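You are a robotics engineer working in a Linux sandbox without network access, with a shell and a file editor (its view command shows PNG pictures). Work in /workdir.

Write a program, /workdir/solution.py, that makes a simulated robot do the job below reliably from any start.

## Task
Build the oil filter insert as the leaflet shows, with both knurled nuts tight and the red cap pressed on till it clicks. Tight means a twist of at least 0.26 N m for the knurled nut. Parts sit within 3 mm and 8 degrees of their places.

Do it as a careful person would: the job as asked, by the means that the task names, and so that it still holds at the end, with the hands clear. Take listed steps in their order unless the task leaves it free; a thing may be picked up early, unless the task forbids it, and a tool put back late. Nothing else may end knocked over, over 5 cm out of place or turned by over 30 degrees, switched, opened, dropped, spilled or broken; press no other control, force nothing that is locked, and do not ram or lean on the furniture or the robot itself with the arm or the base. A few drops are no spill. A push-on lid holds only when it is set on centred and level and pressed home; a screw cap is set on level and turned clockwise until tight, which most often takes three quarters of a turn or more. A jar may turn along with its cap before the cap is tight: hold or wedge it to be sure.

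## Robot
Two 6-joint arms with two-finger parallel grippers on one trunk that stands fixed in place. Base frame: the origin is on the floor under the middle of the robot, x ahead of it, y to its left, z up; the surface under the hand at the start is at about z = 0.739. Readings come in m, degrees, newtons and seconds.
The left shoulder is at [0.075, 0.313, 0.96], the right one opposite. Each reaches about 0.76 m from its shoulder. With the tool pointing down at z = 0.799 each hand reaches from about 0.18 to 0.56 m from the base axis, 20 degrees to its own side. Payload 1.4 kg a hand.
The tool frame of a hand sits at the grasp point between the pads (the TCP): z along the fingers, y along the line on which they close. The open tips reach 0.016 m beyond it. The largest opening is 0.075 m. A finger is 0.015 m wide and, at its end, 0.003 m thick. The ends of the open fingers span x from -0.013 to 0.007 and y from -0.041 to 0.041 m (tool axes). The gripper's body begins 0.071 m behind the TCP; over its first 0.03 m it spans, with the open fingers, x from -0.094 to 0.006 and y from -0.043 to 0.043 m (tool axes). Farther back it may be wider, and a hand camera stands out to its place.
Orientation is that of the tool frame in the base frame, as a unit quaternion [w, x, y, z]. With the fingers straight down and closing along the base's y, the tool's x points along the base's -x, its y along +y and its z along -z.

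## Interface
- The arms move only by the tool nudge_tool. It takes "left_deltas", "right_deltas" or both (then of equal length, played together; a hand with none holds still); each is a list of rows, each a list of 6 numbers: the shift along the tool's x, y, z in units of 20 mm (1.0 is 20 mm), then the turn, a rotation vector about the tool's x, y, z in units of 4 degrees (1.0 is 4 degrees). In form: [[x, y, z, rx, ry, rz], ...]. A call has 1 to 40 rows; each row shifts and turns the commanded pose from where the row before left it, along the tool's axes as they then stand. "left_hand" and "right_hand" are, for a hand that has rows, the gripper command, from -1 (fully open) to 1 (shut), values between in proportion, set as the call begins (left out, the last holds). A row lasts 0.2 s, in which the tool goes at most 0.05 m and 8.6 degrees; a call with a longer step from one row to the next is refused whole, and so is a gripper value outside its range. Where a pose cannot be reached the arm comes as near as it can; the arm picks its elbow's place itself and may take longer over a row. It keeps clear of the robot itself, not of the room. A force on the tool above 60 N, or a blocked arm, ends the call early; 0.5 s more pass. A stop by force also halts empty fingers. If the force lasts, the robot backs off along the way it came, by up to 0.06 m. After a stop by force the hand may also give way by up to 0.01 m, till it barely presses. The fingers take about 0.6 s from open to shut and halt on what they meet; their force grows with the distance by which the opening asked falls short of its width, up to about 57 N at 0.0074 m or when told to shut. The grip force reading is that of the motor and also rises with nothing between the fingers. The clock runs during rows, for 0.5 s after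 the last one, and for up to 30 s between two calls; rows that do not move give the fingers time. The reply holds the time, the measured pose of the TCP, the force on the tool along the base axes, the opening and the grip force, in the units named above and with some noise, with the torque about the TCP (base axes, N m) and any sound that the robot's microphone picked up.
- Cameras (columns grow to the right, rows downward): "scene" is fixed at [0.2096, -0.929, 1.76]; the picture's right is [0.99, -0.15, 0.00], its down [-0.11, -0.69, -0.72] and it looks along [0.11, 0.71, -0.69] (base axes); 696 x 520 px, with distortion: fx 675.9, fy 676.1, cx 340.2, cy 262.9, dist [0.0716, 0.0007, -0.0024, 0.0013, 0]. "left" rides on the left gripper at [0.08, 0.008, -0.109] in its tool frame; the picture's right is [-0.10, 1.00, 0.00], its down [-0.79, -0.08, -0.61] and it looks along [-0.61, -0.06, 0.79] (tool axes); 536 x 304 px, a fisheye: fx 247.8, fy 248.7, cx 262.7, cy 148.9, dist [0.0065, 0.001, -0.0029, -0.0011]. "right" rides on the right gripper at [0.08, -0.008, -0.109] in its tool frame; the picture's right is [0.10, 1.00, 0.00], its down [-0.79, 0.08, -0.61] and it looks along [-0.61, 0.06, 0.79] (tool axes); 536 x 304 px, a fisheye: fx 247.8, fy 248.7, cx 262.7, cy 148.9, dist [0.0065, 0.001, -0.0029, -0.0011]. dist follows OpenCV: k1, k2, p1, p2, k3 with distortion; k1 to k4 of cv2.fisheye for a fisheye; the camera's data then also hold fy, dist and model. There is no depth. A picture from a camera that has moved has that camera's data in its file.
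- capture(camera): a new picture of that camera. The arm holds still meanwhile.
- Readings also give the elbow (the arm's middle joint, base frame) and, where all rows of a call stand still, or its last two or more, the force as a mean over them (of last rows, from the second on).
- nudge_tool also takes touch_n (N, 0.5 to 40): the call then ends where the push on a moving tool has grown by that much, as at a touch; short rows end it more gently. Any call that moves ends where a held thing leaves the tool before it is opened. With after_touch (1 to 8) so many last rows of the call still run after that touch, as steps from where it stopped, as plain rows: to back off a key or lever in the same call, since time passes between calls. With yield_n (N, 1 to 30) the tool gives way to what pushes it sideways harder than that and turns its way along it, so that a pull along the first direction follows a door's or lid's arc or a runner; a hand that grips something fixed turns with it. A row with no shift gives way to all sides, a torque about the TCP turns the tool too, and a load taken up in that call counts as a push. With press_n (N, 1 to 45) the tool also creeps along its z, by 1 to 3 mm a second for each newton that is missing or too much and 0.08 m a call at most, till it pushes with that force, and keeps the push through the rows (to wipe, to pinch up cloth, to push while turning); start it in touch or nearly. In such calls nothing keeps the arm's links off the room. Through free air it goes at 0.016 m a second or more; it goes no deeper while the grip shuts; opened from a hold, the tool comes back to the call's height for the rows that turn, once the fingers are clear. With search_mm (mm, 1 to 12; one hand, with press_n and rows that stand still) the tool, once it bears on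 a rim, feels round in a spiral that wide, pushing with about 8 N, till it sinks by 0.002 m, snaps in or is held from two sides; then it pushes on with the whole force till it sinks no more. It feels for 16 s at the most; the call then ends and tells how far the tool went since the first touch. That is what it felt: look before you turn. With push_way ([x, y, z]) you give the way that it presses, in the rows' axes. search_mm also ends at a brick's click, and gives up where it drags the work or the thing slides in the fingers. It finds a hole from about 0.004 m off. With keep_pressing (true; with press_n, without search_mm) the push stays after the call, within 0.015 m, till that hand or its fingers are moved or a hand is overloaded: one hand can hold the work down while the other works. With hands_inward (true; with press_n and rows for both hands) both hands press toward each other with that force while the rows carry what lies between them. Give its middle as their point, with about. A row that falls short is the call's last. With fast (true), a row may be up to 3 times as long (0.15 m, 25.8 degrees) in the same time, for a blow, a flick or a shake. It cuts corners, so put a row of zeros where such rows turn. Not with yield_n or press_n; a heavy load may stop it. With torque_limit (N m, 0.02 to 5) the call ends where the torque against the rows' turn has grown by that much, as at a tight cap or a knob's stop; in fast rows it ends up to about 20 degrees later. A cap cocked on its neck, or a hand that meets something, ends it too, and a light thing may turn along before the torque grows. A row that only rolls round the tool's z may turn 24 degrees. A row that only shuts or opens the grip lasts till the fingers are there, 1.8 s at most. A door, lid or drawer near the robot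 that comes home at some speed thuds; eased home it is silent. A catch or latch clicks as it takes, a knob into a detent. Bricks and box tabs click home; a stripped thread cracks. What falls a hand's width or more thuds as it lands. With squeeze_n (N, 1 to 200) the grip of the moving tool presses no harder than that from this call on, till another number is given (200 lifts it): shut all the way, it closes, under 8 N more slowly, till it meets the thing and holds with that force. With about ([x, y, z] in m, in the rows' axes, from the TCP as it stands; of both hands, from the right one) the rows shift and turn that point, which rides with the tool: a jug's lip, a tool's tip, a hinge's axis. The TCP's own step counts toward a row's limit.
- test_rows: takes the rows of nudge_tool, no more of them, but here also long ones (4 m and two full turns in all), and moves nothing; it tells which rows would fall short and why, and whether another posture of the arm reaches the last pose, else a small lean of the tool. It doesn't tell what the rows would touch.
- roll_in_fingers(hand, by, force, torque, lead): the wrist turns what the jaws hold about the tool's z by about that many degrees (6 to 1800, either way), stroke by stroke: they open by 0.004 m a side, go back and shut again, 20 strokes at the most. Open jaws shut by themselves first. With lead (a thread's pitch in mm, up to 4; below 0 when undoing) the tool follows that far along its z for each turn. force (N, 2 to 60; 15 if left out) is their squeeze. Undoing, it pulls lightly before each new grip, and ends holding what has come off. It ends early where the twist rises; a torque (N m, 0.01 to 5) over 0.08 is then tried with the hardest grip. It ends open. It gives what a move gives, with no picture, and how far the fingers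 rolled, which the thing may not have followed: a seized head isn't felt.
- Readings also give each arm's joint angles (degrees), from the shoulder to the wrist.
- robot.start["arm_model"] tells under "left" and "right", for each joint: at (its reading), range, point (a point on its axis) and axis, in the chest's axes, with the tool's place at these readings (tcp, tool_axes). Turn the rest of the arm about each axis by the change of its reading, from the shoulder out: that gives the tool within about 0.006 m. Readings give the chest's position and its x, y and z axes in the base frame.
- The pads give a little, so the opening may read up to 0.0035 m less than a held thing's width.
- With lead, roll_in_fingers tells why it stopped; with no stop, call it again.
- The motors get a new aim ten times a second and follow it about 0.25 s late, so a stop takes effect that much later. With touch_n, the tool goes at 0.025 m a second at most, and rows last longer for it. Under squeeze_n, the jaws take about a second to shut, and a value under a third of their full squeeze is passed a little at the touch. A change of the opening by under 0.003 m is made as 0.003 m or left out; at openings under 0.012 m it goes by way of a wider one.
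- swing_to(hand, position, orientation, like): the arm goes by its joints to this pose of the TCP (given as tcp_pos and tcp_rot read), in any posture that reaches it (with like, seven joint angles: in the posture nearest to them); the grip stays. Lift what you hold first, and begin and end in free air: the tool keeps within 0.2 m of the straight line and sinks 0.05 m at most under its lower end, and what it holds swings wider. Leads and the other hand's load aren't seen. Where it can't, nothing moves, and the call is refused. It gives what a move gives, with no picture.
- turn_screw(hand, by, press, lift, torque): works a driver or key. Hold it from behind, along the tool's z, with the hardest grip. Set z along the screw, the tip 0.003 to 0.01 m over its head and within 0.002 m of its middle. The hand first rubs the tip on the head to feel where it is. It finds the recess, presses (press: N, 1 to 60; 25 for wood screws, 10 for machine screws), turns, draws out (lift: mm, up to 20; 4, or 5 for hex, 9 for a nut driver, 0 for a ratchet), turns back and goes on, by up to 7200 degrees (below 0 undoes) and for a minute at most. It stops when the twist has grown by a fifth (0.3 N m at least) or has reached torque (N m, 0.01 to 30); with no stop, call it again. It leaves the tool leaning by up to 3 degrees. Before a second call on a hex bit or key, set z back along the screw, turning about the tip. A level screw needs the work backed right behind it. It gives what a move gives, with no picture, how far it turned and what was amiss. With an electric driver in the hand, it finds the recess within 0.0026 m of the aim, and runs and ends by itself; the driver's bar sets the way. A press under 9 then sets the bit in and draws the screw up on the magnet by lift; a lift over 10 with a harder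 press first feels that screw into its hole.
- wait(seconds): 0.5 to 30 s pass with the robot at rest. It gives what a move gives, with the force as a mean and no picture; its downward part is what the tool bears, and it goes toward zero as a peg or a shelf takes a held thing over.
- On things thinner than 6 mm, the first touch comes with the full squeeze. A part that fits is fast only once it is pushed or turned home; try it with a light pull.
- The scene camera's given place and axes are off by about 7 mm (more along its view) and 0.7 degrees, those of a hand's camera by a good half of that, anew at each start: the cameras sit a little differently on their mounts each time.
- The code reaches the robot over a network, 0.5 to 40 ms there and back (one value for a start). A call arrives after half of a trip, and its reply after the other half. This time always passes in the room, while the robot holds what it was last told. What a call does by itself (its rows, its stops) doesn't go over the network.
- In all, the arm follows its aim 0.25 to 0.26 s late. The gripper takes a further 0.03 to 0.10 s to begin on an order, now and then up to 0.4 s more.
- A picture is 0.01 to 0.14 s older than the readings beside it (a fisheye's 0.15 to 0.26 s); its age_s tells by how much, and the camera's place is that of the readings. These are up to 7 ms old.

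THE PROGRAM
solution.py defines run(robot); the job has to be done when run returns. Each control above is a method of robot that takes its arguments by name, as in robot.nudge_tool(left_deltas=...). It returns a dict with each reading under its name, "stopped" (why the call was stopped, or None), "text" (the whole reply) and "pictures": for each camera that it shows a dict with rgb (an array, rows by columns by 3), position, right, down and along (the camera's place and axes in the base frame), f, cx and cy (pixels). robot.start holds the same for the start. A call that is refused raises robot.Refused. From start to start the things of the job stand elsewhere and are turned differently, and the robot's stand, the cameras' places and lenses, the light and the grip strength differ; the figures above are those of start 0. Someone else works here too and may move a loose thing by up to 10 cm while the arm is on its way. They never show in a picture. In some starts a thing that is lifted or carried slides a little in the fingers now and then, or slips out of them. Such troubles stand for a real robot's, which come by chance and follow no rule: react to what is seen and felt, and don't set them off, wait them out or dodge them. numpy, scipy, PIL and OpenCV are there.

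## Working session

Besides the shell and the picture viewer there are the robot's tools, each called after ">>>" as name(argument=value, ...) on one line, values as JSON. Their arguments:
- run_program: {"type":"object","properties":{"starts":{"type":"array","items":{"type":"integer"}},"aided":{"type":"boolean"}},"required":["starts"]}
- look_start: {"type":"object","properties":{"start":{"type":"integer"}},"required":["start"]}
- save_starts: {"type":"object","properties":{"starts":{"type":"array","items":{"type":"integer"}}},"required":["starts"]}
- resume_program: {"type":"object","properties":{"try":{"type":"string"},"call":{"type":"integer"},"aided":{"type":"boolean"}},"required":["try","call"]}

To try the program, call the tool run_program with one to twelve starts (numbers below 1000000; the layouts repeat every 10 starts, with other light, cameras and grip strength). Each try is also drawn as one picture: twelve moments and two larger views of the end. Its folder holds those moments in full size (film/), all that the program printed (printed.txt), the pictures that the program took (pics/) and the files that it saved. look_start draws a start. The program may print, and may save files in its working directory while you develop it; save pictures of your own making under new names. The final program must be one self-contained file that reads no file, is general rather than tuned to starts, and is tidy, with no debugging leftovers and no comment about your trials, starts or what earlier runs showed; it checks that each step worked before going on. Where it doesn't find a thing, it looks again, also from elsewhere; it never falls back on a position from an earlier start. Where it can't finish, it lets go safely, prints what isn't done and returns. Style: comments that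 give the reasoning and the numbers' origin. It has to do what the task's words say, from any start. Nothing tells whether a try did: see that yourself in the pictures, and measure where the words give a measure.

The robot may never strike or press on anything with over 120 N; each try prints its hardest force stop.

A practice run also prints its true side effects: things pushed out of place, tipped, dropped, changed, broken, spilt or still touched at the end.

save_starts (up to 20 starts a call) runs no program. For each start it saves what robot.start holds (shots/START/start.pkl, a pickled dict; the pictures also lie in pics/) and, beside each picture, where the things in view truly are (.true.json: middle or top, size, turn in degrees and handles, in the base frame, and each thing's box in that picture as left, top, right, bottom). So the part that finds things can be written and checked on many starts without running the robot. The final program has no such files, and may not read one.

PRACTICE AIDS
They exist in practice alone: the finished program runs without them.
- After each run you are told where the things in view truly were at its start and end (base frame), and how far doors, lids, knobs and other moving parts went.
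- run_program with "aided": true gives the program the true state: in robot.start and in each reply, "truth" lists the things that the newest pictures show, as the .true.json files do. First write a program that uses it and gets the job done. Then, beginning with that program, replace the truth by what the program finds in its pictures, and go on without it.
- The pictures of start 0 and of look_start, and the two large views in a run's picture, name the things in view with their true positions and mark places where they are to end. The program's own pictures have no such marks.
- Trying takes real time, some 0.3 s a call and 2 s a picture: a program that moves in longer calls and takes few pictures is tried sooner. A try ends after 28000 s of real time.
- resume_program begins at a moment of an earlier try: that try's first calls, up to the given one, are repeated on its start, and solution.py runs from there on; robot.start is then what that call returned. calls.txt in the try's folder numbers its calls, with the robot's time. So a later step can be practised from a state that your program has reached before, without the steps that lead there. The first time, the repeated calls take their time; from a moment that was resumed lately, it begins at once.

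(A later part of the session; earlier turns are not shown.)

```bash
cd /workdir; cat src/f_arm.py src/e_model.py src/g_space.py
```

```text
# ---------------------------------------------------------------- one arm

class Arm:
    """Moves one arm in the world. Postures q are joint readings, with the right arm's signs."""
    ROW_SHIFT, ROW_TURN = 28 * MM, 6 * DEG  # well inside a row's limits of 50 mm and 8.6 degrees
    # Friction lets a motor trail its aim by up to SLACK, and its gears let the link trail the
    # motor by up to LASH. Both were measured by moving the joints to and fro.
    SLACK = np.array([0.12, 0.3, 0.2, 0.17, 0.17, 0.15]) * DEG
    LASH = np.array([0.115, 0, 0, 0, 0.07, 0.04]) * DEG
    STIFFNESS = np.array([80, 80, 80, 10, 10, 10])  # N m per radian, from torque against deflection
    REST = 3  # still rows at the end of a move; with fewer the arm is still swinging when read

    def __init__(self, robot, name, world):
        self.robot, self.name, self.side = robot, name, 1 if name == "left" else -1
        self.foot = np.array(robot.start["chest position"]) + [0.06, 0.3 * self.side, 0]
        self.lash, self.opening = np.zeros(6), OPEN
        self.load = 0.0  # the upward force on the held thing, or with the fingertips, that the aim allows for
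        self.heard = ""
        self.read(robot.start)
        self.forget_aim()
        self.first_picture = robot.start["pictures"][name]
        mount = inv(self.read_pose) @ given_pose(self.first_picture)
        self.model = ArmModel(pose(self.foot - world), mount)
        self.held, self.grip = None, None  # the thing in the fingers, and its pose in the tool's frame

    def read(self, reply):
        """Takes in a reply. Joint angles and tool pose are both rounded, so they are merged."""
        self.reply = reply
        self.width = reply[self.name + "_width"]
        self.heard += reply.get("heard") or ""
        w, *xyz = reply[self.name + "_tcp_rot"]
        self.read_pose = pose(reply[self.name + "_tcp_pos"], Rotation.from_quat([*xyz, w]).as_matrix())
        q = np.delete(reply[self.name + "_joint angles"], 2) * DEG
        if self.side > 0:
            q = q * [-1, 1, 1, 1, -1, -1] + [0, 0, 0, 0, np.pi, 0]
        T, points, axes = chain(q)
        J = motion_per_joint(points, axes, T[:3, 3])
        rounding = np.diag(np.r_[[0.1 * MM] * 3, [0.04 * DEG] * 3] ** 2) / (0.035 * DEG) ** 2
        self.motors = q + J.T @ np.linalg.solve(J @ J.T + rounding, offset(self.read_pose, shifted(T, self.foot)))

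    @property
    def q(self):
        return self.motors - self.lash

    @property
    def lead(self):
        return self.slack + self.lash

    @property
    def tool(self):
        return self.model.tool(self.q)

    @property
    def carried(self):
        return self.tool @ self.grip

    def send(self, postures, opening=None, **options):
        """One row for each posture. Tells whether a torque limit ended the move."""
        if opening is not None:
            self.opening = opening
            options[self.name + "_hand"] = float(np.clip(1 - 2 * opening / OPEN, -1, 1))
        for first in range(0, len(postures), 40):
            part = np.vstack([self.aim, postures[first:first + 40]])
            T = chain(part)[0]
            steps = inv(T[:-1]) @ T[1:]
            rows = np.c_[steps[:, :3, 3] / (20 * MM), rot_log(steps[:, :3, :3]) / (4 * DEG)]
            options[self.name + "_deltas"] = rows.round(5).tolist()
            before = self.motors
            try:
                self.read(self.robot.nudge_tool(**options))
            except self.robot.Refused as refusal:
                raise Trouble(f"the {self.name} arm refused a move: {refusal}") from refusal
            self.take_up(part, before)
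            stopped = self.reply["stopped"]
            if stopped:
                self.forget_aim()
            self.check_hold()
            if stopped and "torque_limit" not in options:
                raise Trouble(f"the {self.name} arm was {stopped}")
            if stopped:
                return True
        return False

    def check_hold(self):
        if self.held and self.width < 6 * MM:
            name, self.held, self.load = self.held.shape.name, None, 0.0
            raise Trouble(f"the {name} slipped out of the fingers")

    def take_up(self, aims, before):
        """Keeps track of slack and lash along a path of aims, which moved the motors from before."""
        path = []
        for aim in aims[1:]:
            self.aim, self.slack = aim, np.clip(self.slack + aim - self.aim, -self.SLACK, self.SLACK)
            path.append(aim - self.slack)
        for step in np.diff([before, *(path - path[-1] + self.motors)], axis=0):
            self.lash = np.clip(self.lash + step, -self.LASH, self.LASH)

    def forget_aim(self):
        """After a stop, the robot aims at where the arm is."""
        self.aim, (self.slack, self.droop) = self.motors, np.zeros((2, 6))
        self.load = max(self.load, 0.0)

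    def strain(self, q):
        """How far the soft joints give way to the load at the posture q."""
        T, points, axes = self.model.links(q)
        at = point(T @ self.grip, self.held.shape.height / 2 * EZ) if self.held else point(T, FINGERTIP)
        return motion_per_joint(points, axes, at)[2] * self.load / self.STIFFNESS

    @property
    def meant(self):
        """The posture that the aim stands for; droop is by how much the arm misses it."""
        return self.aim - self.lead - self.strain(self.q)

    @property
    def target(self):
        """Where the tool would be if nothing but the load acted on it."""
        return self.model.tool(self.meant - self.droop)

    def bear(self, load, step=1.0):
        """Takes up a load by step newtons a row, without moving. A load below 0 presses down."""
        rows, unloaded = int(abs(load - self.load) / step) + 2, self.aim - self.strain(self.q)
        self.load = load
        ramp = list(np.linspace(self.aim, unloaded + self.strain(self.q), rows))
        return self.send(ramp[1:] + ramp[-1:] * self.REST)

    def rest(self, rows=1, **options):
        return self.send([self.aim] * rows, **options)

    def rows_to(self, a, b):
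        """Postures from a to b that start and end gently."""
        T = chain(np.linspace(a, b, 9))[0]
        steps = inv(T[:-1]) @ T[1:]
        count = 8 * max(norm(steps[:, :3, 3], axis=1).max() / self.ROW_SHIFT,
                        norm(rot_log(steps[:, :3, :3]), axis=1).max() / self.ROW_TURN)
        speed = np.r_[0.3, 0.7, np.ones(int(count)), 0.7, 0.3]
        return list(a + np.outer(np.cumsum(speed) / speed.sum(), b - a))

    def follow(self, corners, **options):
        """Goes through free air by way of these postures."""
        corners = [self.aim, *(q + self.strain(q) for q in corners)]
        rows = [q for a, b in zip(corners, corners[1:]) for q in self.rows_to(a, b)]
        self.send(rows + rows[-1:] * self.REST, **options)
        if abs(self.q - self.meant).max() > 4 * DEG:
            self.forget_aim()
            raise Trouble(f"the {self.name} arm fell short")
        # The robot's own aim is not told, and rounding lets this copy of it drift.
        self.aim = self.aim + (0.1 if self.held else 0.4) * (self.q - self.meant)
        self.droop = self.meant - self.q

    def line(self, T, start, step):
        """Poses along the straight line from the pose start to T."""
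        d = offset(T, start)
        count = int(max(norm(d[:3]) / step, norm(d[3:]) / self.ROW_TURN) + 0.999) or 1
        return [moved(start, d * k / count) for k in range(1, count + 1)]

    def trace(self, poses, **options):
        """Takes the tool through the poses, one a row, with the aim leading by the dead band."""
        q, room = self.model.joints(np.array([self.target, *poses]))
        if room[1:].min() < min(room[0], 0) - 1 * DEG:
            raise Trouble(f"the {self.name} arm does not reach there")
        rows, lead, most = [], self.lead, self.SLACK + self.LASH
        for posture, step in zip(q[1:], np.diff(q, axis=0)):
            lead = np.clip(lead + 8 * step, -most, most)
            rows.append(self.meant + posture - q[0] + lead + self.strain(posture))
        return self.send(rows + rows[-1:] * self.REST, **options)

    def glide(self, T, step=8 * MM, **options):
        """Goes along a straight line to T, by at most step a row."""
        return self.trace(self.line(T, self.target, step), **options)

    def approach(self, T, legs, back=None):
        """Glides to T through free air. Every call ends half a millimetre off at random, so the
        droop is averaged over stops at these distances (mm) before T; going back would add slack."""
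        back = unit(self.target[:3, 3] - T[:3, 3]) if back is None else back
        for count, left in enumerate((*legs, 0)):
            self.glide(shifted(T, back * left * MM))
            self.droop = self.droop + (self.meant - self.q - self.droop) / (1.4 + 0.5 * count)

    def view(self, picture):
        return View(picture, self.model.camera(self.q), hand_blockers(self.width, self.model.mount))

    def look(self):
        """A new picture. It is a quarter of a second old, so the arm first stands that long."""
        self.read(self.robot.wait(seconds=0.5))
        self.check_hold()
        return self.view(self.robot.capture(camera=self.name)["pictures"][self.name])

    def balls(self, q, width, loaded=True):
        """The hand, the arm's links and the held thing as balls in the world, for each posture."""
        T, points, _ = self.model.links(q)
        own = hand_balls(width)
        if self.held and loaded:
            load = self.held.shape.balls
            own = np.vstack([own, np.c_[apply(self.grip, load[:, :3]), load[:, 3]]])
        centres = np.concatenate([apply(T, own[:, :3]), LINK_BALLS @ points[..., 1:5, :]], -2)
        return centres, np.r_[own[:, 3], [45 * MM] * len(LINK_BALLS)]


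# Balls on the links, as blends of shoulder, elbow, wrist and the hand's hub.
LINK_BALLS = np.vstack([np.linspace([0.4, 0.6, 0, 0], [0, 1, 0, 0], 2),
                        np.linspace([0, 0.8, 0.2, 0], [0, 0, 1, 0], 5), [0, 0, 0.5, 0.5]])

# ---------------------------------------------------------------- calibration

class ArmModel:
    """Where an arm's tool and camera truly are in the world, given its joint readings.

    Unknown are the arm's stand (6), the zero of each joint (6), the camera's place on the tool (6)
    and the sag of the pitch joints (3). They are fitted to sightings of the base and the fingers.
    """
    SPREAD = np.r_[[60 * MM] * 2, 12 * MM, [0.5 * DEG] * 2, 6 * DEG, [3 * DEG] * 6,
                   [5 * MM] * 3, [0.6 * DEG] * 3, [1.5 * DEG] * 3]
    PLAY = 0.07 * DEG  # what stays unexplained at each joint, from one posture to the next

    def __init__(self, stand, mount):
        self.given_stand, self.given_mount = stand, mount
        self.x, self.sightings, self.fingers = np.zeros(21), [], []
        self.trim, self.trim_at = np.zeros(6), np.zeros(6)
        self.solve()

    def bend(self, q):
        """True joint angles less their readings. The trim only holds near where it was seen."""
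        bend = self.x[6:12] + self.trim * np.exp(-((q - self.trim_at) ** 2).sum(-1, keepdims=True)
                                                 / (12 * DEG) ** 2)
        bend[..., 1:4] += self.x[18:] * sag_levers(q)
        return bend

    def links(self, q):
        T, points, axes = chain(q + self.bend(q))
        return self.stand @ T, apply(self.stand, points), axes @ self.stand[:3, :3].T

    def tool(self, q):
        return self.links(q)[0]

    def camera(self, q):
        return self.tool(q) @ self.mount

    def joints(self, T):
        """The readings at which the tool is at T, and the room that the joints then have."""
        true = joints_for(inv(self.stand) @ T)
        q = true - self.bend(true - self.x[6:12])
        return q, np.minimum(joint_room(q), (true[..., 2] - STRETCHED) / 3)

    def rates(self, q):
        """How the base would seem to move with each unknown (6 x 21), and the covariance of
        that motion which comes from the joints' play."""
        T, points, axes = self.links(q)
        joints = motion_per_joint(points, axes, 0)
        frames = ((np.eye(3), self.stand[:3, 3]), (T[:3, :3], point(T, self.mount[:3, 3])))
        stand, mount = (np.c_[np.vstack([R, 0 * R]), motion_per_joint(at, R.T, 0)] for R, at in frames)
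        J = np.c_[stand, joints, mount, joints[:, 1:4] * sag_levers(q)]
        return J, joints @ joints.T * self.PLAY ** 2

    def base_belief(self, q):
        J, play = self.rates(q)
        return np.linalg.inv(J @ self.covariance @ J.T + 2 * play + np.eye(6) * 1e-8)

    def news(self, q):
        """How much a sighting of the base from q would tell."""
        J, play = self.rates(q)
        play += np.eye(6) * 1e-7
        return np.linalg.slogdet(J @ self.covariance @ J.T + play)[1] - np.linalg.slogdet(play)[1]

    def add_base(self, q, camera, fit):
        self.sightings.append((q, inv(camera) @ fit.T, fit.H, fit.g))
        self.solve()

    def add_fingers(self, camera, fit):
        self.fingers.append((inv(camera) @ fit.T, fit.H, fit.g))
        self.solve()

    def solve(self):
        self.trim = np.zeros(6)
        for _ in range(3):
            self.stand = moved(self.given_stand, self.x[:6])
            self.mount = moved(self.given_mount, self.x[12:18])
            A = np.diag(self.SPREAD ** -2)
            b = A @ self.x
            for seen, H, g in self.fingers:
                J = np.c_[np.zeros((6, 12)), np.eye(6), np.zeros((6, 3))]
                J[:3, 15:18] = np.cross(np.eye(3), -self.mount[:3, 3]).T
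                soft = np.linalg.inv(np.eye(6) + H @ FINGER_DOUBT)
                A += J.T @ soft @ H @ J
                b += J.T @ soft @ (H @ offset(self.mount @ seen, np.eye(4)) + g)
            for q, seen, H, g in self.sightings:
                J, play = self.rates(q)
                soft = np.linalg.inv(np.eye(6) + H @ play)
                pull = soft @ (H @ offset(self.camera(q) @ seen, np.eye(4)) + g)
                A += J.T @ soft @ H @ J
                b += J.T @ pull
            self.covariance = np.linalg.inv(A)
            self.x = self.x - self.covariance @ b
        if self.sightings:
            self.trim, self.trim_at = -self.PLAY ** 2 * J[:, 6:12].T @ pull, q


FINGER_DOUBT = np.diag(np.r_[0.3 * MM, 0.2 * MM, 0.7 * MM, [0.25 * DEG] * 3] ** 2)


def coarse_base(view, reach):
    """The base's rough pose, at most reach from the world's origin, by its nine dark holes."""
    holes = np.c_[np.vstack([SOCKETS, [0, 0]]), np.full(9, DISC_TOP)]
    radii = np.array([0, 1, 1, 1, 1]) * np.r_[[12.5] * 8, 20][:, None] * MM
    spots = holes[:, None] + radii[..., None] * ring(1.0, 4)[[0, 0, 1, 2, 3]]
    side = np.arange(-reach, reach + MM, 3 * MM)
    shifts = grid(side, side, [0.0])
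    grey = cv2.GaussianBlur(view.light.mean(2), (0, 0), 1.2) + DARKNESS
    best = (-np.inf, None)
    for yaw, nearer in itertools.product(np.arange(-15, 16, 5) * DEG, (-0.08, 0, 0.08)):
        T = upright(nearer * view.eye, yaw)
        light = sample(grey, view.pixels(apply(T, spots) + shifts[:, None, None]))
        score = np.clip(1 - light[..., 0] / np.sort(light[..., 1:])[..., 1], -0.5, 1).mean(1)
        if score.max() > best[0]:
            best = (score.max(), shifted(T, shifts[score.argmax()]))
    return best[1]


# ---------------------------------------------------------------- clearance and routes

def post_gaps(centres, radii, posts):
    """The least gap between each set of balls (sets x balls x 3) and each post, up to 4 cm."""
    gaps = np.full((len(centres), len(posts)), 40 * MM)
    x, y, z = np.moveaxis(centres.astype(np.float32), -1, 0)
    reach = (radii + 40 * MM).astype(np.float32)
    for k, (px, py, yaw, length, width, radius, top) in enumerate(posts.tolist()):
        size = reach + (radius + np.hypot(length, width))
        i, j = np.nonzero((z - reach < top) & (abs(x - px) < size) & (abs(y - py) < size))
        if len(i):
            dx, dy, up = x[i, j] - px, y[i, j] - py, z[i, j] - top
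            u = abs(dx * np.cos(yaw) + dy * np.sin(yaw)) - length
            v = abs(dy * np.cos(yaw) - dx * np.sin(yaw)) - width
            out = corner_gap(u, v) - radius
            np.minimum.at(gaps[:, k], i, corner_gap(out, up) - radii[j])
    return gaps


def corner_gap(u, v):
    return np.hypot(np.maximum(u, 0), np.maximum(v, 0)) + np.minimum(np.maximum(u, v), 0)


class Space:
    """The room that an arm has among the posts and beside the other arm."""
    APART = 30 * MM  # the robot stops short of its own limbs at about half of this

    def __init__(self, arm, posts, other=None, loaded=True):
        self.arm, self.posts, self.other, self.loaded = arm, posts, other, loaded
        self.others = None
        if other:
            centres, radii = other.balls(other.q, other.width)
            self.others = centres[radii > 7 * MM], radii[radii > 7 * MM] + self.APART

    def beside(self, thing):
        return Space(self.arm, np.vstack([self.posts, thing.shape.posts(thing.T)]), self.other, False)

    def gaps(self, q, width):
        """For each posture: the gap to each post, under the fingers, under the rest, to the other arm."""
        centres, radii = self.arm.balls(q, width, self.loaded)
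        under = centres[..., 2] - radii
        fingers = 2 * len(FINGER_BALLS)
        apart = np.full(len(q), 40 * MM)
        if self.others:
            big = radii > 7 * MM
            between = cdist(centres[:, big].reshape(-1, 3), self.others[0]) - self.others[1]
            apart = (between.min(1).reshape(len(q), -1) - radii[big]).min(1)
        return np.c_[post_gaps(centres, radii, self.posts), under[:, :fingers].min(1),
                     under[:, fingers:].min(1), apart]

    def clearance(self, q, width):
        return self.gaps(np.atleast_2d(q), width).min(1)

    def route(self, goal, width, rng):
        """Corner postures of a short clear way to goal, as wide as can be had, or None.

        Near its two ends the way may be as tight as these ends are."""
        ends = np.array([self.arm.q, goal])
        tight = self.clearance(ends, width) - 2 * MM

        def advance(a, b):
            """How much of the straight leg from a to b is clear (0 to 1)."""
            leg = np.linspace(a, b, int(stride(a, b) / (8 * MM)) + 3)[1:]
            wanted = np.minimum((tight + 0.1 * stride(leg[:, None], ends)).min(1), margin * MM)
            return np.logical_and.accumulate(self.clearance(leg, width) >= wanted).mean()

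        for count, margin in ((30, 22), (100, 14), (250, 9), (700, 5)):
            way = joined_trees(ends, self.cloud(ends, count, rng), advance)
            if way:
                return shortened(shortened(way[::-1], advance)[::-1], advance)[1:]
        return None

    def cloud(self, ends, count, rng):
        """Postures straight above and behind the two ends, and count more about the way between."""
        poses = [shifted(T, (up * EZ - back * unit(T[:3, 2] * [1, 1, 0])) * MM)
                 for back, up in grid([0, 30, 90], [170, 100, 45]) for T in self.arm.model.tool(ends)]
        T = self.arm.model.tool(ends[0] + np.outer(rng.uniform(-0.3, 1.3, count).clip(0, 1), ends[1] - ends[0]))
        size = rng.uniform(0.3, 1, (count, 1))
        shift = rng.uniform([-0.16, -0.1, -0.03], [0.05, 0.1, 0.25], (count, 3)) * size
        swing = Rotation.from_rotvec(rng.normal([0, -0.2, 0], [0.2, 0.3, 0.4], (count, 3)) * size)
        q, room = self.arm.model.joints(np.vstack([poses, pose(T[:, :3, 3] + shift, swing.as_matrix() @ T[:, :3, :3])]))
        return q[room > 1 * DEG]


def stride(a, b):
    """About how far the hand goes between two postures."""
    return norm((a - b) * [0.55, 0.5, 0.45, 0.28, 0.22, 0.14], axis=-1)


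def joined_trees(ends, cloud, advance):
    """Grows a tree of clear legs from each end, by turns toward the cloud and toward each other."""
    def grow(tree, target):
        branch = tree[np.argmin(stride(np.array([branch[-1] for branch in tree]), target))]
        share = advance(branch[-1], target)
        if share > 0:
            branch = branch + [branch[-1] + (target - branch[-1]) * (1 if share == 1 else 0.8 * share)]
            tree.append(branch)
        return branch, share == 1

    trees = [[[end]] for end in ends]
    for target, side in itertools.product([ends[1], *cloud], (0, 1)):
        branch, _ = grow(trees[side], target)
        other, met = grow(trees[1 - side], branch[-1])
        if met:
            return (branch + other[-2::-1])[::1 - 2 * side]
    return None


def shortened(way, advance):
    """The way with each corner put as far along it as a clear leg reaches."""
    marks = [way[0]] + [q for a, b in zip(way, way[1:]) for q in np.linspace(a, b, int(stride(a, b) / 0.06) + 2)[1:]]
    kept = [0]
    while kept[-1] < len(marks) - 1:
        at = kept[-1]
        kept.append(next((k for k in range(len(marks) - 1, at + 1, -1) if advance(marks[at], marks[k]) == 1), at + 1))
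    return [marks[k] for k in kept]
```

```bash
cd /workdir; cat src/h_bench.py src/i_plan.py
```

```text
# ---------------------------------------------------------------- the bench as the robot knows it

WORK_AREA = ((-0.25, -0.47), (0.29, 0.495))  # the part of the bench that belongs to this job
SEEN = 0.5  # a thing that is there shows 0.65 to 0.9 of its outline, and chance edges up to 0.4


def level_shifts(most):
    side = np.arange(-most, most + 1e-6, 0.5 * MM)
    return grid(side, side, [0.0])


class Bench:
    """Both arms, what they have found on the bench, and the ways of looking at it."""
    FIRST_GUESS = np.array([0.53, 0.03, 0.737])  # the middle of the bench's work area, in the robot's frame
    # Until the bench has been looked over, the hands stay short of its back and above all of it:
    # the tallest part in its rack is 0.167 high.
    UNSEEN = np.vstack([post((0, 0), 2.0, 0.2), post((0.6, 0), 0, 0.5, (0.5, 2))])

    def __init__(self, robot):
        self.rng = np.random.default_rng(0)
        self.arms = [Arm(robot, name, self.FIRST_GUESS) for name in ("left", "right")]
        self.fixed = [Thing(BASE, np.eye(4)), Thing(BASE_FOOT, np.eye(4))]
        self.fixed += [Thing(ROD, upright([*place, DISC_TOP])) for place in ROD_PLACES]
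        # A seat on the base or a slot in a rack is filled when it is among the things.
        self.seats = [Thing(shape, upright([*place, foot * MM]), depth * MM, mouth * MM)
                      for shape, places, foot, depth, mouth in STEPS for place in places]
        self.things, self.slots, self.views = list(self.fixed), [], []
        self.fences = self.UNSEEN

    def other(self, arm):
        return self.arms[arm is self.arms[0]]

    def posts(self, arm, without=()):
        stand = arm.model.stand
        # The robot's own platform is 0.24 x 0.84 m and ends 0.067 m under the shoulders.
        platform = post(point(stand, [-0.02, -0.3 * arm.side, 0]), 20 * MM, stand[2, 3] - 0.05,
                        (0.12, 0.42), yaw_of(stand))
        return np.vstack([platform, self.fences] + [t.shape.posts(t.T) for t in self.standing(without)])

    def standing(self, without=()):
        return [t for t in self.things if t not in without and all(t is not arm.held for arm in self.arms)]

    def space(self, arm, without=()):
        return Space(arm, self.posts(arm, without), self.other(arm))

    def go(self, arm, goal, opening=None):
        """Takes the arm to a posture. The fingers change to opening at whichever end has room."""
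        space = self.space(arm)
        early = opening if opening and space.clearance(arm.q, opening) > 10 * MM else None
        corners = space.route(goal, early or arm.width, self.rng)
        if corners is None:
            raise Trouble(f"the {arm.name} arm finds no clear way")
        arm.follow(corners, opening=early)
        if opening != early:
            arm.rest(3, opening=opening)

    def outlooks(self, arm, low, high, count=4000):
        """Postures with the tool between the corners low and high, turned in many ways."""
        place = self.rng.uniform(low, high, (count, 3))
        away = place - arm.model.stand[:3, 3]
        swing, lean, roll = self.rng.uniform([-60, 0, -50], [60, 65, 50], (count, 3)).T * DEG
        R = attitude(np.arctan2(away[:, 1], away[:, 0]) + swing, lean) @ turn(2, roll)
        q, room = arm.model.joints(pose(place, R))
        return q[room > 4 * DEG]

    def roomy(self, arm, q):
        return q[self.space(arm).clearance(q, OPEN) > 20 * MM]

    def in_sight(self, arm, q, points, border=12):
        """Which points the hand's camera would have in its picture at each posture, and from how far."""
        lens = View(arm.first_picture, np.eye(4), hand_blockers(arm.width, arm.model.mount))
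        seen = apply(inv(arm.model.camera(q)), points)
        sight = lens.framed(lens.pixels(seen), border)
        sight[sight] = lens.sees(seen[sight])
        return sight, norm(seen, axis=-1)

    def columns(self, without=()):
        """All that can hide something from a camera."""
        held = [Thing(arm.held.shape, arm.carried) for arm in self.arms if arm.held and arm.held not in without]
        return np.vstack([t.shape.columns(shifted(t.T, -2 * MM * EZ), MM) for t in self.standing(without) + held])

    def sight_base(self, arm, view):
        """Improves the arm's model, and with it the view's pose, where the view shows the base."""
        prior, columns = arm.model.base_belief(arm.q), self.columns()
        doubt = np.sqrt(np.diag(np.linalg.inv(prior)))[:3].max()
        start = coarse_base(view, min(3 * doubt + 6 * MM, 0.18)) if doubt > 2 * MM else np.eye(4)
        fit = Fit([view], lambda v, T: BASE.outline(v, T, carry_columns(T, columns)), np.eye(4), prior, start,
                  (7, 5, 3, 2, 1.5, 1.5) if doubt > 2 * MM else (3, 2, 1.5, 1.5))
        if fit.count < 60 or fit.support < 0.6:
            return False
        arm.model.add_base(arm.q, view.T, fit)
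        view.T = arm.model.camera(arm.q)
        return True

    def sight_fingers(self, arm, views):
        """The fingers in the hand's own pictures tell how its camera sits."""
        own = [View(view.picture, arm.model.mount) for view in views]
        outline = lambda view, T: carried(T, finger_outline(arm.width))
        side = np.arange(-12, 13) * MM
        start, _ = best_pose(own[:3], outline, np.eye(4), pose(grid(side, side, side[::2])))
        fit = Fit(own, outline, np.eye(4), belief(6 * MM, 0.6 * DEG), start)
        if fit.support < 0.5:
            raise Trouble(f"the {arm.name} camera does not show the fingers")
        arm.model.add_fingers(arm.model.mount, fit)

    def calibrate(self, arm, wanted=9):
        """Looks at the base from the postures that tell the most about the arm."""
        views = []
        for _ in range(3 * wanted):
            # Until the base has been seen, its place is in doubt by a hand's width.
            rim = ring(80 * MM, 8, DISC_TOP) * (1 if views else [1.6, 2, 1])
            q = self.outlooks(arm, [-0.3, -0.35, 0.23], [0.06, 0.35, 0.36], 20000)
            eye = arm.model.camera(q)[:, :3, 3] - DISC_TOP * EZ
            q = q[(norm(eye, axis=1) < 0.43) & (eye[:, 2] > 0.58 * norm(eye, axis=1))]
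            q = self.roomy(arm, q[np.argsort(-self.in_sight(arm, q, rim)[0].sum(1))[:80]])
            q = q[:50 if views else 1]
            gain = [arm.model.news(posture) - stride(posture, arm.q) for posture in q]
            self.go(arm, q[np.argmax(gain)])
            view = arm.look()
            if self.sight_base(arm, view):
                views.append((arm.q, view))
            if len(views) == wanted:
                break
        else:
            raise Trouble(f"the {arm.name} camera does not find the base")
        self.sight_fingers(arm, [view for _, view in views])
        for q, view in views:
            view.T = arm.model.camera(q)
            self.views.append(view)

    def survey(self, arm, spots, times=2, most=8):
        """Takes pictures until each of the spots has been seen that many times from near by."""
        seen = np.zeros(len(spots))
        for view in self.views:
            seen += view.sees(spots, self.columns()) & (norm(spots - view.eye, axis=1) < 0.45)
        low, high = spots[:, 1].min() - 0.1, spots[:, 1].max() + 0.1
        q = self.roomy(arm, self.outlooks(arm, [-0.32, low, 0.23], [0.08, high, 0.34]))
        sight, far = self.in_sight(arm, q, spots)
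        sight &= (far < 0.45) & (arm.model.camera(q)[:, 2:3, 3] - spots[:, 2] > 0.55 * far)
        eyes = arm.model.camera(q)[:, :3, 3]
        for _ in range(most):
            gain = sight @ np.maximum(times - seen, 0) ** 2
            if gain.max() < 0.02 * len(spots):
                break
            best = np.argmax(gain * (1 - 0.3 * stride(q, arm.q)))
            self.go(arm, q[best])
            view = arm.look()
            self.sight_base(arm, view)
            self.views.append(view)
            seen += sight[best] & view.sees(spots, self.columns())
            sight[norm(eyes - eyes[best], axis=1) < 60 * MM] = False

    def locate(self, thing, views, shifts, spread):
        """Fits a thing that is where it was noted, or at one of the shifts, give or take spread."""
        shape, columns = thing.shape, self.columns([thing])
        outline = lambda view, T: shape.outline(view, T, columns)
        views = sorted(views, key=lambda view: -len(outline(view, thing.T)) / norm(view.eye - thing.middle) ** 2)[:4]
        start, _ = best_pose(views, outline, thing.T, shifted(thing.T, shifts))
        swing = 5 * DEG if shape.period or abs(thing.T[2, 2]) < 0.9 else 1e-4
        return Fit(views, outline, start, belief(spread, [2e-3, 2e-3, swing]), windows=(3, 2, 1.5, 1.5))

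    def lacking(self, shape):
        return KIT[shape] - sum(thing.shape is shape for thing in self.things)

    def find(self, shape, zone=WORK_AREA):
        """Adds to the things those lacking of this shape that stand upright in the zone."""
        columns = self.columns()
        face = shape.edges[abs(shape.edges[:, 2] - shape.face) < MM]
        yaws = np.arange(0, shape.period + 1e-6, 2 * MM / norm(face[:, :2], axis=1).max())
        on_bench = belief([3 * MM, 3 * MM, 0.3 * MM], [1e-4, 1e-4, 3 * DEG if shape.period else 1e-4])
        chart, fits = Chart(self.views, *zone, shape.face, columns), []
        spots, hue = shape.paint or (face[:, :3], np.zeros(3))
        score = lambda T: chart.edges_met(carried(T, face)) + chart.painted(apply(T, spots), hue)
        for T in chart.peaks(score, yaws, KIT[shape] + 5, max(shape.radius / 2, 8 * MM)):
            near = [view for view in self.views if norm(view.eye - T[:3, 3]) < 0.5]
            fit = Fit(near, lambda v, T: shape.outline(v, T, columns), T, on_bench, windows=(3, 2, 1.5))
            if fit.support > SEEN and shape.tint(near, fit.T, columns) > 0.45:
                fits.append(fit)
        for fit in sorted(fits, key=lambda fit: -fit.support):
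            if self.lacking(shape) > 0 and self.elbow_room(Thing(shape, fit.T)) > -6 * MM:
                note('found ' + shape.name[:4], np.r_[fit.T[:3, 3], 0, 0, 0], int(fit.support * 100))
                self.things.append(Thing(shape, fit.T))

    def elbow_room(self, thing):
        """The least gap between a thing and all others."""
        posts = np.vstack([self.fences] + [t.shape.posts(t.T) for t in self.standing([thing])])
        balls = thing.shape.balls
        return post_gaps(apply(thing.T[None], balls[:, :3]), balls[:, 3], posts).min()

    def check_seats(self, step):
        """Notes which seats are filled, up to those of the step's shape. What is under a part that
        is there cannot have left; a part that sits too high counts as a loose one."""
        self.things = self.fixed + [seat for seat in self.seats if seat in self.things or seat.shape is step]
        there = []
        for seat in self.things[:len(self.fixed) - 1:-1]:
            if any(norm((other.place - seat.place)[:2]) < other.shape.radius for other in there):
                continue
            fit = self.locate(seat, self.views, np.outer(np.arange(-9 * MM, seat.depth, MM), EZ), MM)
            note('seat ' + seat.shape.name[:4], offset(fit.T, seat.T), int(fit.support * 100))
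            high = fit.T[2, 3] - seat.place[2]
            if fit.support > SEEN and high < 4 * MM:
                there.append(seat)
                continue
            self.things.remove(seat)
            if fit.support > SEEN:
                self.things.append(Thing(seat.shape, fit.T, seat.depth - high))

    def check_slots(self):
        self.slots = [Thing(shape, rack.T @ pose(np.array(place) * MM), depth * MM)
                      for rack in self.things for shape, place, depth in STOWAGE.get(rack.shape, ())]
        likely = [slot for slot in self.slots if self.lacking(slot.shape) > 0]
        self.things += likely
        for slot in likely:
            fit = self.locate(slot, self.views, level_shifts(2 * MM), MM)
            note('slot ' + slot.shape.name[:4], offset(fit.T, slot.T), int(fit.support * 100))
            if fit.support < SEEN:
                self.things.remove(slot)

    def find_leaflet(self):
        """The white leaflet is about 0.42 x 0.3 m and leans back; a flight of steps covers it."""
        foot, columns = line_edge(-0.21 * EY, 0.21 * EY, -EX), self.columns()
        chart = Chart(self.views, (0.04, -0.45), (0.3, 0.45), 0, columns)
        T = chart.peaks(lambda T: chart.edges_met(carried(T, foot)), np.arange(-25, 25, 0.4) * DEG, 1, 0.05)[0]
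        shift, lean = grid(np.arange(150, 280) * MM, np.arange(15, 45, 0.5) * DEG).T
        sides = []
        for out in (EY, -EY):
            edge = line_edge(0 * EZ, 0.12 * EZ, out, -1)
            outline = lambda view, T: carried(T, edge)[view.sees(apply(T, edge[:, :3]), columns)]
            sides.append(best_pose(self.views, outline, T @ pose(0.21 * out, turn(1, 30 * DEG)),
                                   T @ pose(np.outer(shift, out), turn(1, lean)))[0])
        sheet, half = np.mean(sides, 0), norm(offset(*sides)[:3]) / 2
        note('leaflet', offset(T, T), *lean_of(np.array(sides)) / DEG, half * 2e3)
        steps = [post(point(sheet, z * EZ) + 0.2 * T[:3, 0], 0, (z + 0.035) * sheet[2, 2], (0.2, half), yaw_of(T))
                 for z in np.arange(10) * 0.035]
        # Left and right of the work area lie the things of other jobs, the taller ones toward the back.
        (_, right), (_, left) = WORK_AREA
        self.fences = np.vstack(steps + [post((x, y), 0, top, (0.25, 0.3))
                                         for y in (right - 0.28, left + 0.31) for x, top in ((0, 0.04), (0.31, 0.15))])

    def take_stock(self, step):
        """Notes anew all that the views show: on the base, in the racks and loose on the bench."""
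        self.check_seats(step)
        if step is None:
            self.find_leaflet()
        self.find(RACK)
        self.find(HOLDER)
        self.check_slots()
        for shape in (PLATE, GEAR, BUSH, NUT, CAP):
            if self.lacking(shape) > 0:
                self.find(shape)

    def look_around(self, step=None):
        """Looks over the whole work area, and again from elsewhere while something is lacking."""
        for times in (2, 4):
            for arm in self.arms:
                self.stand_aside(self.other(arm))
                self.survey(arm, grid(np.arange(-0.24, 0.17, 0.04), np.arange(0, 0.5, 0.04) * arm.side, [0.015]), times)
            self.take_stock(step)
            if max(map(self.lacking, KIT)) <= 0:
                break
        self.views = []

    def stand_aside(self, arm):
        place = arm.model.stand[:3, 3] * [1, 1, 0] + [0.27, 0.17 * arm.side, 0.3]
        goal = arm.model.joints(pose(place, attitude(30 * DEG * arm.side, 25 * DEG)))[0]
        if abs(goal - arm.q).max() > 3 * DEG:
            self.go(arm, goal)

    def get_ready(self):
        for arm in self.arms:
            place = arm.tool[:3, 3]
            arm.glide(pose([*place[:2], max(place[2], 0.26)], attitude(0, 12 * DEG)), 20 * MM, opening=OPEN)
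        for arm in self.arms:
            self.stand_aside(arm)
        for arm in self.arms:
            self.calibrate(arm)
            if arm is self.arms[0]:
                other = self.other(arm)
                other.model.given_stand = pose(point(arm.model.stand, other.foot - arm.foot))
                other.model.solve()
            self.stand_aside(arm)


# ---------------------------------------------------------------- choosing grasps
# A grasp is given by the height along the part, the lean from its axis, and the spin about it.

LEANS, SPINS = np.arange(-175, 181, 5) * DEG, np.arange(48) * 7.5 * DEG
WIDE, NARROW = 6.5 * MM, 4 * MM  # gap between each open finger and the part: on taking, on letting go
FREE = 8 * MM  # how far above what it sat in a part begins and ends its way


def grasp_poses(shape):
    """Tool poses in the part's frame (holds x leans x spins)."""
    poses, along, beside = [], np.cos(LEANS), abs(np.sin(LEANS))
    for hold in shape.holds:
        # Near its top, a part is taken by the middle of the finger's tip; lower down, by the whole
        # pad. From the side, the tips end short of the bench on which it may lie.
        beyond = np.where(beside > 0.85, np.minimum(shape.width_at(hold) / 2 - (2 + 2 * abs(along)) * MM, 8 * MM),
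                          8 * MM if hold > shape.height - 16 * MM else 14 * MM)
        tip = beyond * abs(along) + 5 * MM * beside + 2.5 * MM
        height = np.where(along > 0, np.maximum(hold, shape.floor + tip), np.minimum(hold, shape.height - tip))
        back = pose(MM * EX + np.outer(beyond - FINGERTIP[2], EZ))
        poses.append(pose(height[:, None, None] * EZ, attitude(SPINS, LEANS[:, None])) @ back[:, None])
    return np.array(poses)


def discomfort(gaps, room):
    """0 with 6 mm to spare all round and 10 degrees at each joint; about 1 for each that is used up."""
    cost = (np.clip(1 - gaps / (6 * MM), 0, None) ** 2).sum(-1) + np.clip(1 - room / (10 * DEG), 0, None) ** 2
    return np.where((gaps.min(-1) > 0.5 * MM) & (room > 0), cost, np.inf)


def rate_poses(space, tools, rise, opening, leeway=0.0):
    """The cost of each tool pose, from which the tool also has to go straight up by rise."""
    cost = np.full(tools.shape[:-2], np.inf)
    fit = tools[..., 2, 2] < -np.cos(68 * DEG)
    q, room = space.arm.model.joints(tools[fit])
    room = np.minimum(room, space.arm.model.joints(shifted(tools[fit], rise * EZ))[1])
    fit[fit] = room > 0
    if fit.any():
        q = q[room > 0]
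        # The wrist is calibrated best about its middle.
        twist = 0.04 * ((q[:, 4] - np.pi / 2) ** 2 + q[:, 5] ** 2)
        cost[fit] = discomfort(space.gaps(q, opening) + leeway, room[room > 0]) + twist
    return cost


def rate_grasps(space, thing, gap):
    """The cost of each grasp on a thing where it is, or where it is to go."""
    shape = thing.shape
    space = space.beside(thing)
    return np.array([rate_poses(space, thing.T @ tools, thing.depth + FREE, shape.width_at(hold) + 2 * gap)
                     for hold, tools in zip(shape.holds, grasp_poses(shape))])


def best_grasp(shape, taking, leaving):
    """The cost and the index of the grasp that suits both taking and leaving a part best."""
    alike = round(2 * np.pi / shape.period) if shape.period else len(SPINS)
    leaving = np.tile(leaving.reshape(*leaving.shape[:2], alike, -1).min(2), alike)
    # A steep hand sees the part's foot and hardly sags. A low hold gives that foot a short
    # lever, and leaves a part that slides some length to slide on.
    holds = shape.holds[:, None, None]
    cost = taking + leaving + (LEANS[:, None] - 15 * DEG) ** 2 + 4 * holds + 0.2 * (holds > shape.height - 20 * MM)
    return cost.min(), np.unravel_index(cost.argmin(), cost.shape)


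def way_out(space, T, opening):
    """A pose straight behind or above T at which the open fingers are well clear of everything."""
    start = space.clearance(space.arm.model.joints(T)[0], opening)[0]
    lengths, options = np.arange(5, 101, 5) * MM, []
    for up, back in ((1, 0), (1, 1), (0, 1), (-0.4, 1)):
        poses = shifted(T, lengths[:, None] * unit(up * EZ - back * T[:3, 2]))
        q, room = space.arm.model.joints(poses)
        gaps = space.clearance(q, opening)
        open_way = np.logical_and.accumulate((room > 0) & (gaps > min(start, 4 * MM) - MM))
        merit = np.minimum(gaps, 15 * MM) - 0.1 * abs(lengths - 45 * MM) + 0.01 * np.minimum(room, 5 * DEG)
        options += zip(merit[open_way], poses[open_way])
    if not options:
        raise Trouble("the hand has no way out")
    return max(options, key=lambda option: option[0])[1]
```

```bash
cd /workdir; cat src/c_parts.py src/d_hand.py
```

```text
# ---------------------------------------------------------------- the kit
# For clearance, what stands on the bench is a set of posts: upright boxes with rounded corners,
# as rows of x, y, yaw, half length, half width, rounding radius and top.

def post(centre, radius, top, half=(0, 0), yaw=0.0):
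    return np.array([[centre[0], centre[1], yaw, *half, radius, top]])


def ball_row(a, b, radius, count):
    return np.c_[np.linspace(a, b, count), np.full(count, radius)]


class Shape:
    """A part that is round about its z axis, measured in mm from its lowest point.

    sections are (from z, to z, radius there, radius here), circles are (z, radius) of the rims and
    colour borders that show, bores are (z, radius) of dark holes; more is any further outline.
    face is the height of the edges by which it is searched for, holds are the heights at which
    the fingers may take it, with their tips above floor, period is the turn after which it looks
    and fits the same, and tilts are the angles of its axis at which it can rest on a flat top.
    """

    def __init__(self, name, sections, circles=(), bores=(), more=(), sides=None,
                 face=0, holds=(), floor=0, period=0, tilts=(0,), paint=None, close_up=None):
        self.name, self.face, self.holds, self.period = name, face * MM, np.array(holds) * MM, period * DEG
        self.sections, self.floor, self.paint = np.array(sections, float) * MM, floor * MM, paint
        self.sides = self.sections if sides is None else self.sections[list(sides)]
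        self.height, self.radius = self.sections[:, 1].max(), self.sections[:, 2:].max()
        edges = [circle_edge(r * MM, z * MM) for z, r in circles]
        edges += [circle_edge(r * MM, z * MM, brighter=1) for z, r in bores]
        self.edges = np.vstack(edges + list(more) + [np.zeros((0, 10))])
        self.close_up = self.edges if close_up is None else np.vstack(close_up)
        self.balls = np.vstack([self.section_balls(*section) for section in self.sections])
        self.rests = [self.resting(tilt * DEG) for tilt in tilts]

    def resting(self, tilt):
        """The pose with that tilt in which the middle is over the origin and the lowest point at 0."""
        lowest = (self.sections[:, :2] * np.cos(tilt) - self.sections[:, 2:] * np.sin(tilt)).min()
        return pose([-self.height / 2 * np.sin(tilt), 0, -lowest], turn(1, tilt))

    @staticmethod
    def section_balls(low, high, *radii):
        radius, half = max(radii), (high - low) / 2
        if half >= radius:
            return ball_row((low + radius) * EZ, (high - radius) * EZ, radius, int(2 * half / radius))
        half = max(half, 3 * MM)
        centres = np.vstack([ring(r, int(r / (2 * MM)) + 3, low + half)
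                             for r in np.arange(radius - half, 0, -16 * MM)] + [(low + half) * EZ])
        return np.c_[centres, np.full(len(centres), half)]

    def width_at(self, z):
        """What the pads, 8 mm to either side of z, close on."""
        low, high = self.sections[:, :2].T
        return 2 * self.sections[(low < z + 8 * MM) & (high > z - 8 * MM), 2:].max()

    def columns(self, T, grow=0.0):
        low, high, radius = self.sections[:, 0], self.sections[:, 1], self.sections[:, 2:]
        radius = radius.max(1) if grow >= 0 else radius.min(1)
        return np.c_[T[:3, 3] + np.outer(low - grow, T[:3, 2]), np.tile(T[:3, 2], (len(low), 1)),
                     high - low + 2 * grow, radius + grow]

    def posts(self, T):
        axis, rows = T[:3, 2], []
        level = norm(axis[:2])
        for low, high, *radii in self.sections:
            middle, half = point(T, (low + high) / 2 * EZ), (high - low) / 2
            top = middle[2] + half * abs(axis[2]) + max(radii) * level
            # Seen from above, a leaning cylinder is a box whose corners are the rounder the steeper it is.
            corner = max(radii) * abs(axis[2])
            rows.append(post(middle, corner, top, (half * level, max(radii) - corner),
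                             np.arctan2(axis[1], axis[0])))
        return np.vstack(rows)

    def outline(self, view, T, others=()):
        """The edges that show in the view with the thing at T among other columns."""
        eye = point(inv(T), view.eye)
        far, bearing = np.hypot(eye[0], eye[1]) + 1e-9, np.arctan2(eye[1], eye[0])
        edges = [self.close_up if norm(eye) < 0.27 else self.edges]
        for low, high, r0, r1 in self.sides:
            grazing = (r0 + (eye[2] - low) * (r1 - r0) / (high - low)) / far
            for side in (-1, 1) if abs(grazing) < 0.9 else ():
                out = turn(2, bearing + side * np.arccos(grazing))[:, 0]
                edges.append(line_edge(out * r0 + EZ * low, out * r1 + EZ * high, out))
        outline = carried(T, np.vstack(edges))
        hiding = np.vstack([self.columns(T, -0.15 * MM), np.reshape(others, (-1, 8))])
        return outline[view.sees(outline[:, :3], hiding)]

    def tint(self, views, T, others=()):
        """About 1 where the views show the shape's paint, if it has any, with the thing at T."""
        if self.paint is None:
            return 1.0
        spots, hue = apply(T, self.paint[0]), self.paint[1]
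        light = np.vstack([sample(v.light, v.pixels(spots))[v.sees(spots, others)] for v in views] + [np.ones(3)])
        return np.median(np.log(light + DARKNESS) @ hue)


class Block(Shape):
    """A rack: a box on the bench, with its half sides and its top in mm."""

    def __init__(self, name, half, top, period):
        self.half = np.array(half) * MM
        super().__init__(name, [(0, top, min(half), min(half))], more=[box_edge(self.half, top * MM)],
                         sides=[], face=top, period=period)

    def posts(self, T):
        return post(T[:3, 3], 0, self.height, self.half, yaw_of(T))


class Thing:
    """A shape at its pose T. It has to rise by depth to come free of what it sits in or on; on
    the way down, the close fit begins at the height mouth."""

    def __init__(self, shape, T, depth=0.0, mouth=None):
        self.shape, self.T, self.depth, self.mouth = shape, T, depth, depth if mouth is None else mouth

    @property
    def place(self):
        return self.T[:3, 3]

    @property
    def middle(self):
        return point(self.T, self.shape.height / 2 * EZ)


def gear_teeth():
    """24 teeth between the radii of 23 and 27 mm; the first is 4.5 degrees from the square's axis."""
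    angles = (15 * np.arange(24)[:, None] + 4.5 + [-4.7, -1.7, 1.7, 4.7]).ravel() * DEG
    corners = turn(2, angles)[:, :, 0] * np.tile([23, 27, 27, 23], 24)[:, None] * MM + 14 * MM * EZ
    along = unit(np.roll(corners, -1, 0) - corners)
    return np.c_[(np.roll(corners, -1, 0) + corners) / 2, along, np.cross(along, EZ), np.zeros(96)]


# Weights for the logarithms of red, green and blue light. They give 1 for a pale red cap and for
# the plate's yellow rings, and about 0 for grey steel; wood and brass give about 0 with RED, too.
RED, YELLOW = np.array([1, -1.6, 0.6]) / 1.3, np.array([0.5, 0.5, -1]) / 1.1
DISC_TOP = 40 * MM
PITCH_RADIUS = 60 * MM
STATIONS = ring(PITCH_RADIUS, 10, phase=np.pi / 2)[:, :2]
ROD_PLACES, SOCKETS = STATIONS[[0, 5]], STATIONS[[1, 2, 3, 4, 6, 7, 8, 9]]
BASE = Shape("base", [(8, 40, 78, 78)], circles=[(40, 78)], bores=[(40, 12.5)], sides=[],
             more=[circle_edge(8.5 * MM, DISC_TOP, s, 1) for s in SOCKETS])
BASE_FOOT = Block("base", (90, 90), 8, 90)
ROD = Shape("rod", [(0, 116, 4, 4), (116, 122, 4, 2)], circles=[(122, 2)])
RACK = Block("candle rack", (52.7, 52.7), 24, 90)
HOLDER = Block("shaft holder", (26, 84), 32, 180)
BUSH = Shape("bush", [(0, 2, 10, 12), (2, 17, 12, 12), (17, 29, 18, 17.6)], sides=[1, 2],
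             circles=[(2, 12), (17, 18), (29, 17.6)], bores=[(29, 8.4)], face=29, holds=[23], floor=17,
             tilts=[0, 180, 90, 68])
SHAFT = Shape("shaft", [(0, 26, 7, 7), (26, 32, 12, 12), (32, 106, 9, 9), (106, 138, 7, 7),
                        (138, 151, 6, 6), (151, 161, 2.5, 2.5)], sides=[0, 1, 2, 3],
              circles=[(26, 12), (32, 12), (106, 9), (138, 7)], holds=[70, 92, 122], period=90, tilts=[92.5])
CANDLE = Shape("candle", [(0, 16, 8, 8), (16, 24, 11, 11), (24, 108, 10.5, 10.5), (108, 116, 11, 11),
                          (116, 119, 7, 7), (119, 127, 7, 3)],
               circles=[(16, 11), (24, 11), (108, 11), (116, 11), (116, 7), (127, 3)], holds=[78, 98, 112],
               tilts=[90])
TUBE = Shape("tube", [(0, 100, 8, 8)], circles=[(0, 8), (100, 8)], bores=[(100, 5.2)], 
             holds=[50, 70, 83, 94], tilts=[90])
PLATE = Shape("top plate", [(0, 6, 75, 75), (6, 22, 17.5, 17.5)], circles=[(6, 75), (22, 17.5)],
              bores=[(22, 7.6)], sides=[1], face=6, holds=[15], floor=6, period=180,
              more=[circle_edge(7.6 * MM, 6 * MM, s) for s in SOCKETS]
              + [circle_edge(r * MM, 6 * MM, s) for s in ROD_PLACES for r in (4.6, 9.3)],
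              paint=(np.vstack([ring(7 * MM, 6, 6 * MM) + [*s, 0] for s in ROD_PLACES]), YELLOW))
NUT = Shape("nut", [(0, 4, 10, 10), (4, 16, 12.8, 12.8)], circles=[(0, 10), (4, 12.8), (16, 12.8)],
            bores=[(16, 4.2)], sides=[1], face=16, holds=[9], tilts=[0, 180, 90])
GEAR_HOLE = box_edge((5.7 * MM, 5.7 * MM), 14 * MM, 1, 0.8 * MM)
GEAR = Shape("gear", [(0, 14, 27, 27)], circles=[(14, 24)], sides=[], face=14, holds=[8], period=90,
             more=[GEAR_HOLE], close_up=[GEAR_HOLE, gear_teeth()])
CAP = Shape("cap", [(0, 13, 9, 9), (13, 15, 9, 7)], circles=[(0, 9), (13, 9)], sides=[0], face=13, holds=[8],
            paint=(ring(5 * MM, 8, 15 * MM), RED), tilts=[0, 180, 90])
STOWAGE = {  # what each rack holds: shape, where its foot is, and how deep it sits, in mm
    RACK: [(CANDLE, (x, y, 8), 16) for x in (-28, 28) for y in (-28, 28)],
    HOLDER: [(SHAFT, (0, 0, 6), 26), (TUBE, (0, -58, 32), 23), (TUBE, (0, 58, 32), 23)]}
WEIGHTS = {BUSH: 1.2, SHAFT: 2.4, CANDLE: 0.8, TUBE: 0.9, PLATE: 3.0, NUT: 0.5, GEAR: 1.9, CAP: 0.0}  # newtons
STEPS = [  # the leaflet's: shape, places (the far candles first), and foot, depth and mouth in mm
    (BUSH, [(0, 0)], 23, 17, 17), (SHAFT, [(0, 0)], 26, 26, 26),
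    (CANDLE, SOCKETS[np.argsort(-SOCKETS[:, 0])], 24, 16, 16), (TUBE, ROD_PLACES, 40, 122, 122),
    (PLATE, [(0, 0)], 140, 47, 35), (NUT, ROD_PLACES, 152.3, 9.7, 9.7),
    (GEAR, [(0, 0)], 162.5, 24.5, 12), (CAP, [(0, 0)], 178, 9, 9)]
KIT = {RACK: 2, HOLDER: 1, **{shape: len(places) for shape, places, *_ in STEPS}}


# ---------------------------------------------------------------- the hand
# Tool frame, mm. The spans are those of the robot's description; the fingers' taper, the
# camera's stalk and the motor were measured in pictures of one hand taken by the other.

OPEN = 75 * MM
FINGER = np.array([  # corners of one finger: x, thickness from the pad outward, z
    [4, 0, 16], [-3, -0.6, 16], [4, 2, 16], [-3, 2, 16], [7, 0, 8], [7, 3, 8], [7, 23, -54],
    [7, 23, -66], [7, 3, -66], [-90, 3, -66], [-90, 23, -66], [-90, 3, -60], [-90, 23, -60]]) * MM
FINGERTIP = np.array([4, 0, 16]) * MM  # the edge with which the shut, leaning hand touches a level top
BODY = grid([-94, 7], [-43, 43], [-60, -125]) * MM
FINGER_EDGES = np.array([  # the edges of a finger that the hand's camera sees against the room
    [[7, 2.4, 11], [7, 5.9, -8]], [[7, 6.6, -14], [7, 15.1, -34]], [[-8, -0.6, 9], [-52, 2.6, -36]]]) * MM


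def hand_blockers(width, camera):
    """Fingers and body as convex pieces (rows of plane equations) in the camera's frame."""
    pieces = [(FINGER + EY * width / 2) * [1, side, 1] for side in (-1, 1)] + [BODY]
    planes = [ConvexHull(apply(inv(camera), corners)).equations for corners in pieces]
    return [np.unique(p.round(6), axis=0) - [0, 0, 0, 0.5 * MM] for p in planes]


def finger_outline(width):
    edges = []
    for side in (-1, 1):
        for (a, b), out in zip(FINGER_EDGES, (1, 1, -1)):
            a, b = ((p + EY * width / 2) * [1, side, 1] for p in (a, b))
            edges.append(line_edge(a, b, EY * side * out, 1, 1.5 * MM))
    return np.vstack(edges)


# For clearance the hand is a set of balls: rows of x, y, z and radius.
FINGER_BALLS = np.vstack([  # z, thickness there, and the x of both edges
    ball_row([front - t / 2, t / 2, z], [back + t / 2, t / 2, z], t / 2, count)
    for z, t, front, back, count in [
        (14.5, 3, 5, -4, 2), (9, 3.2, 7, -9, 3), (2, 4.4, 7, -16, 4), (-6, 5.8, 7, -24, 5),
        (-15, 7.5, 7, -33, 5), (-25, 11, 7, -43, 5), (-36, 16, 7, -56, 5), (-52, 23, 7, -95, 7)]]) * MM
BODY_BALLS = np.vstack(
    [ball_row([1, -38, z], [1, 38, z], 6, 7) for z in (-70, -95)]                    # the rail's edges
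    + [ball_row([x, -28, -84], [x, 28, -84], 18, 3) for x in (-15, -46, -78)]        # the rail
    + [ball_row([-44, 0, -120], [-44, 0, -170], 38, 3),                              # the motors
       ball_row([0, 0, -122], [66, 0, -122], 10, 6),                                 # the stalk
       ball_row([88, -9, -120], [88, 9, -120], 17, 3)]) * MM                         # the camera


def hand_balls(width):
    finger = FINGER_BALLS + [0, width / 2, 0, 0]
    return np.vstack([finger, finger * [1, -1, 1, 1], BODY_BALLS])
```

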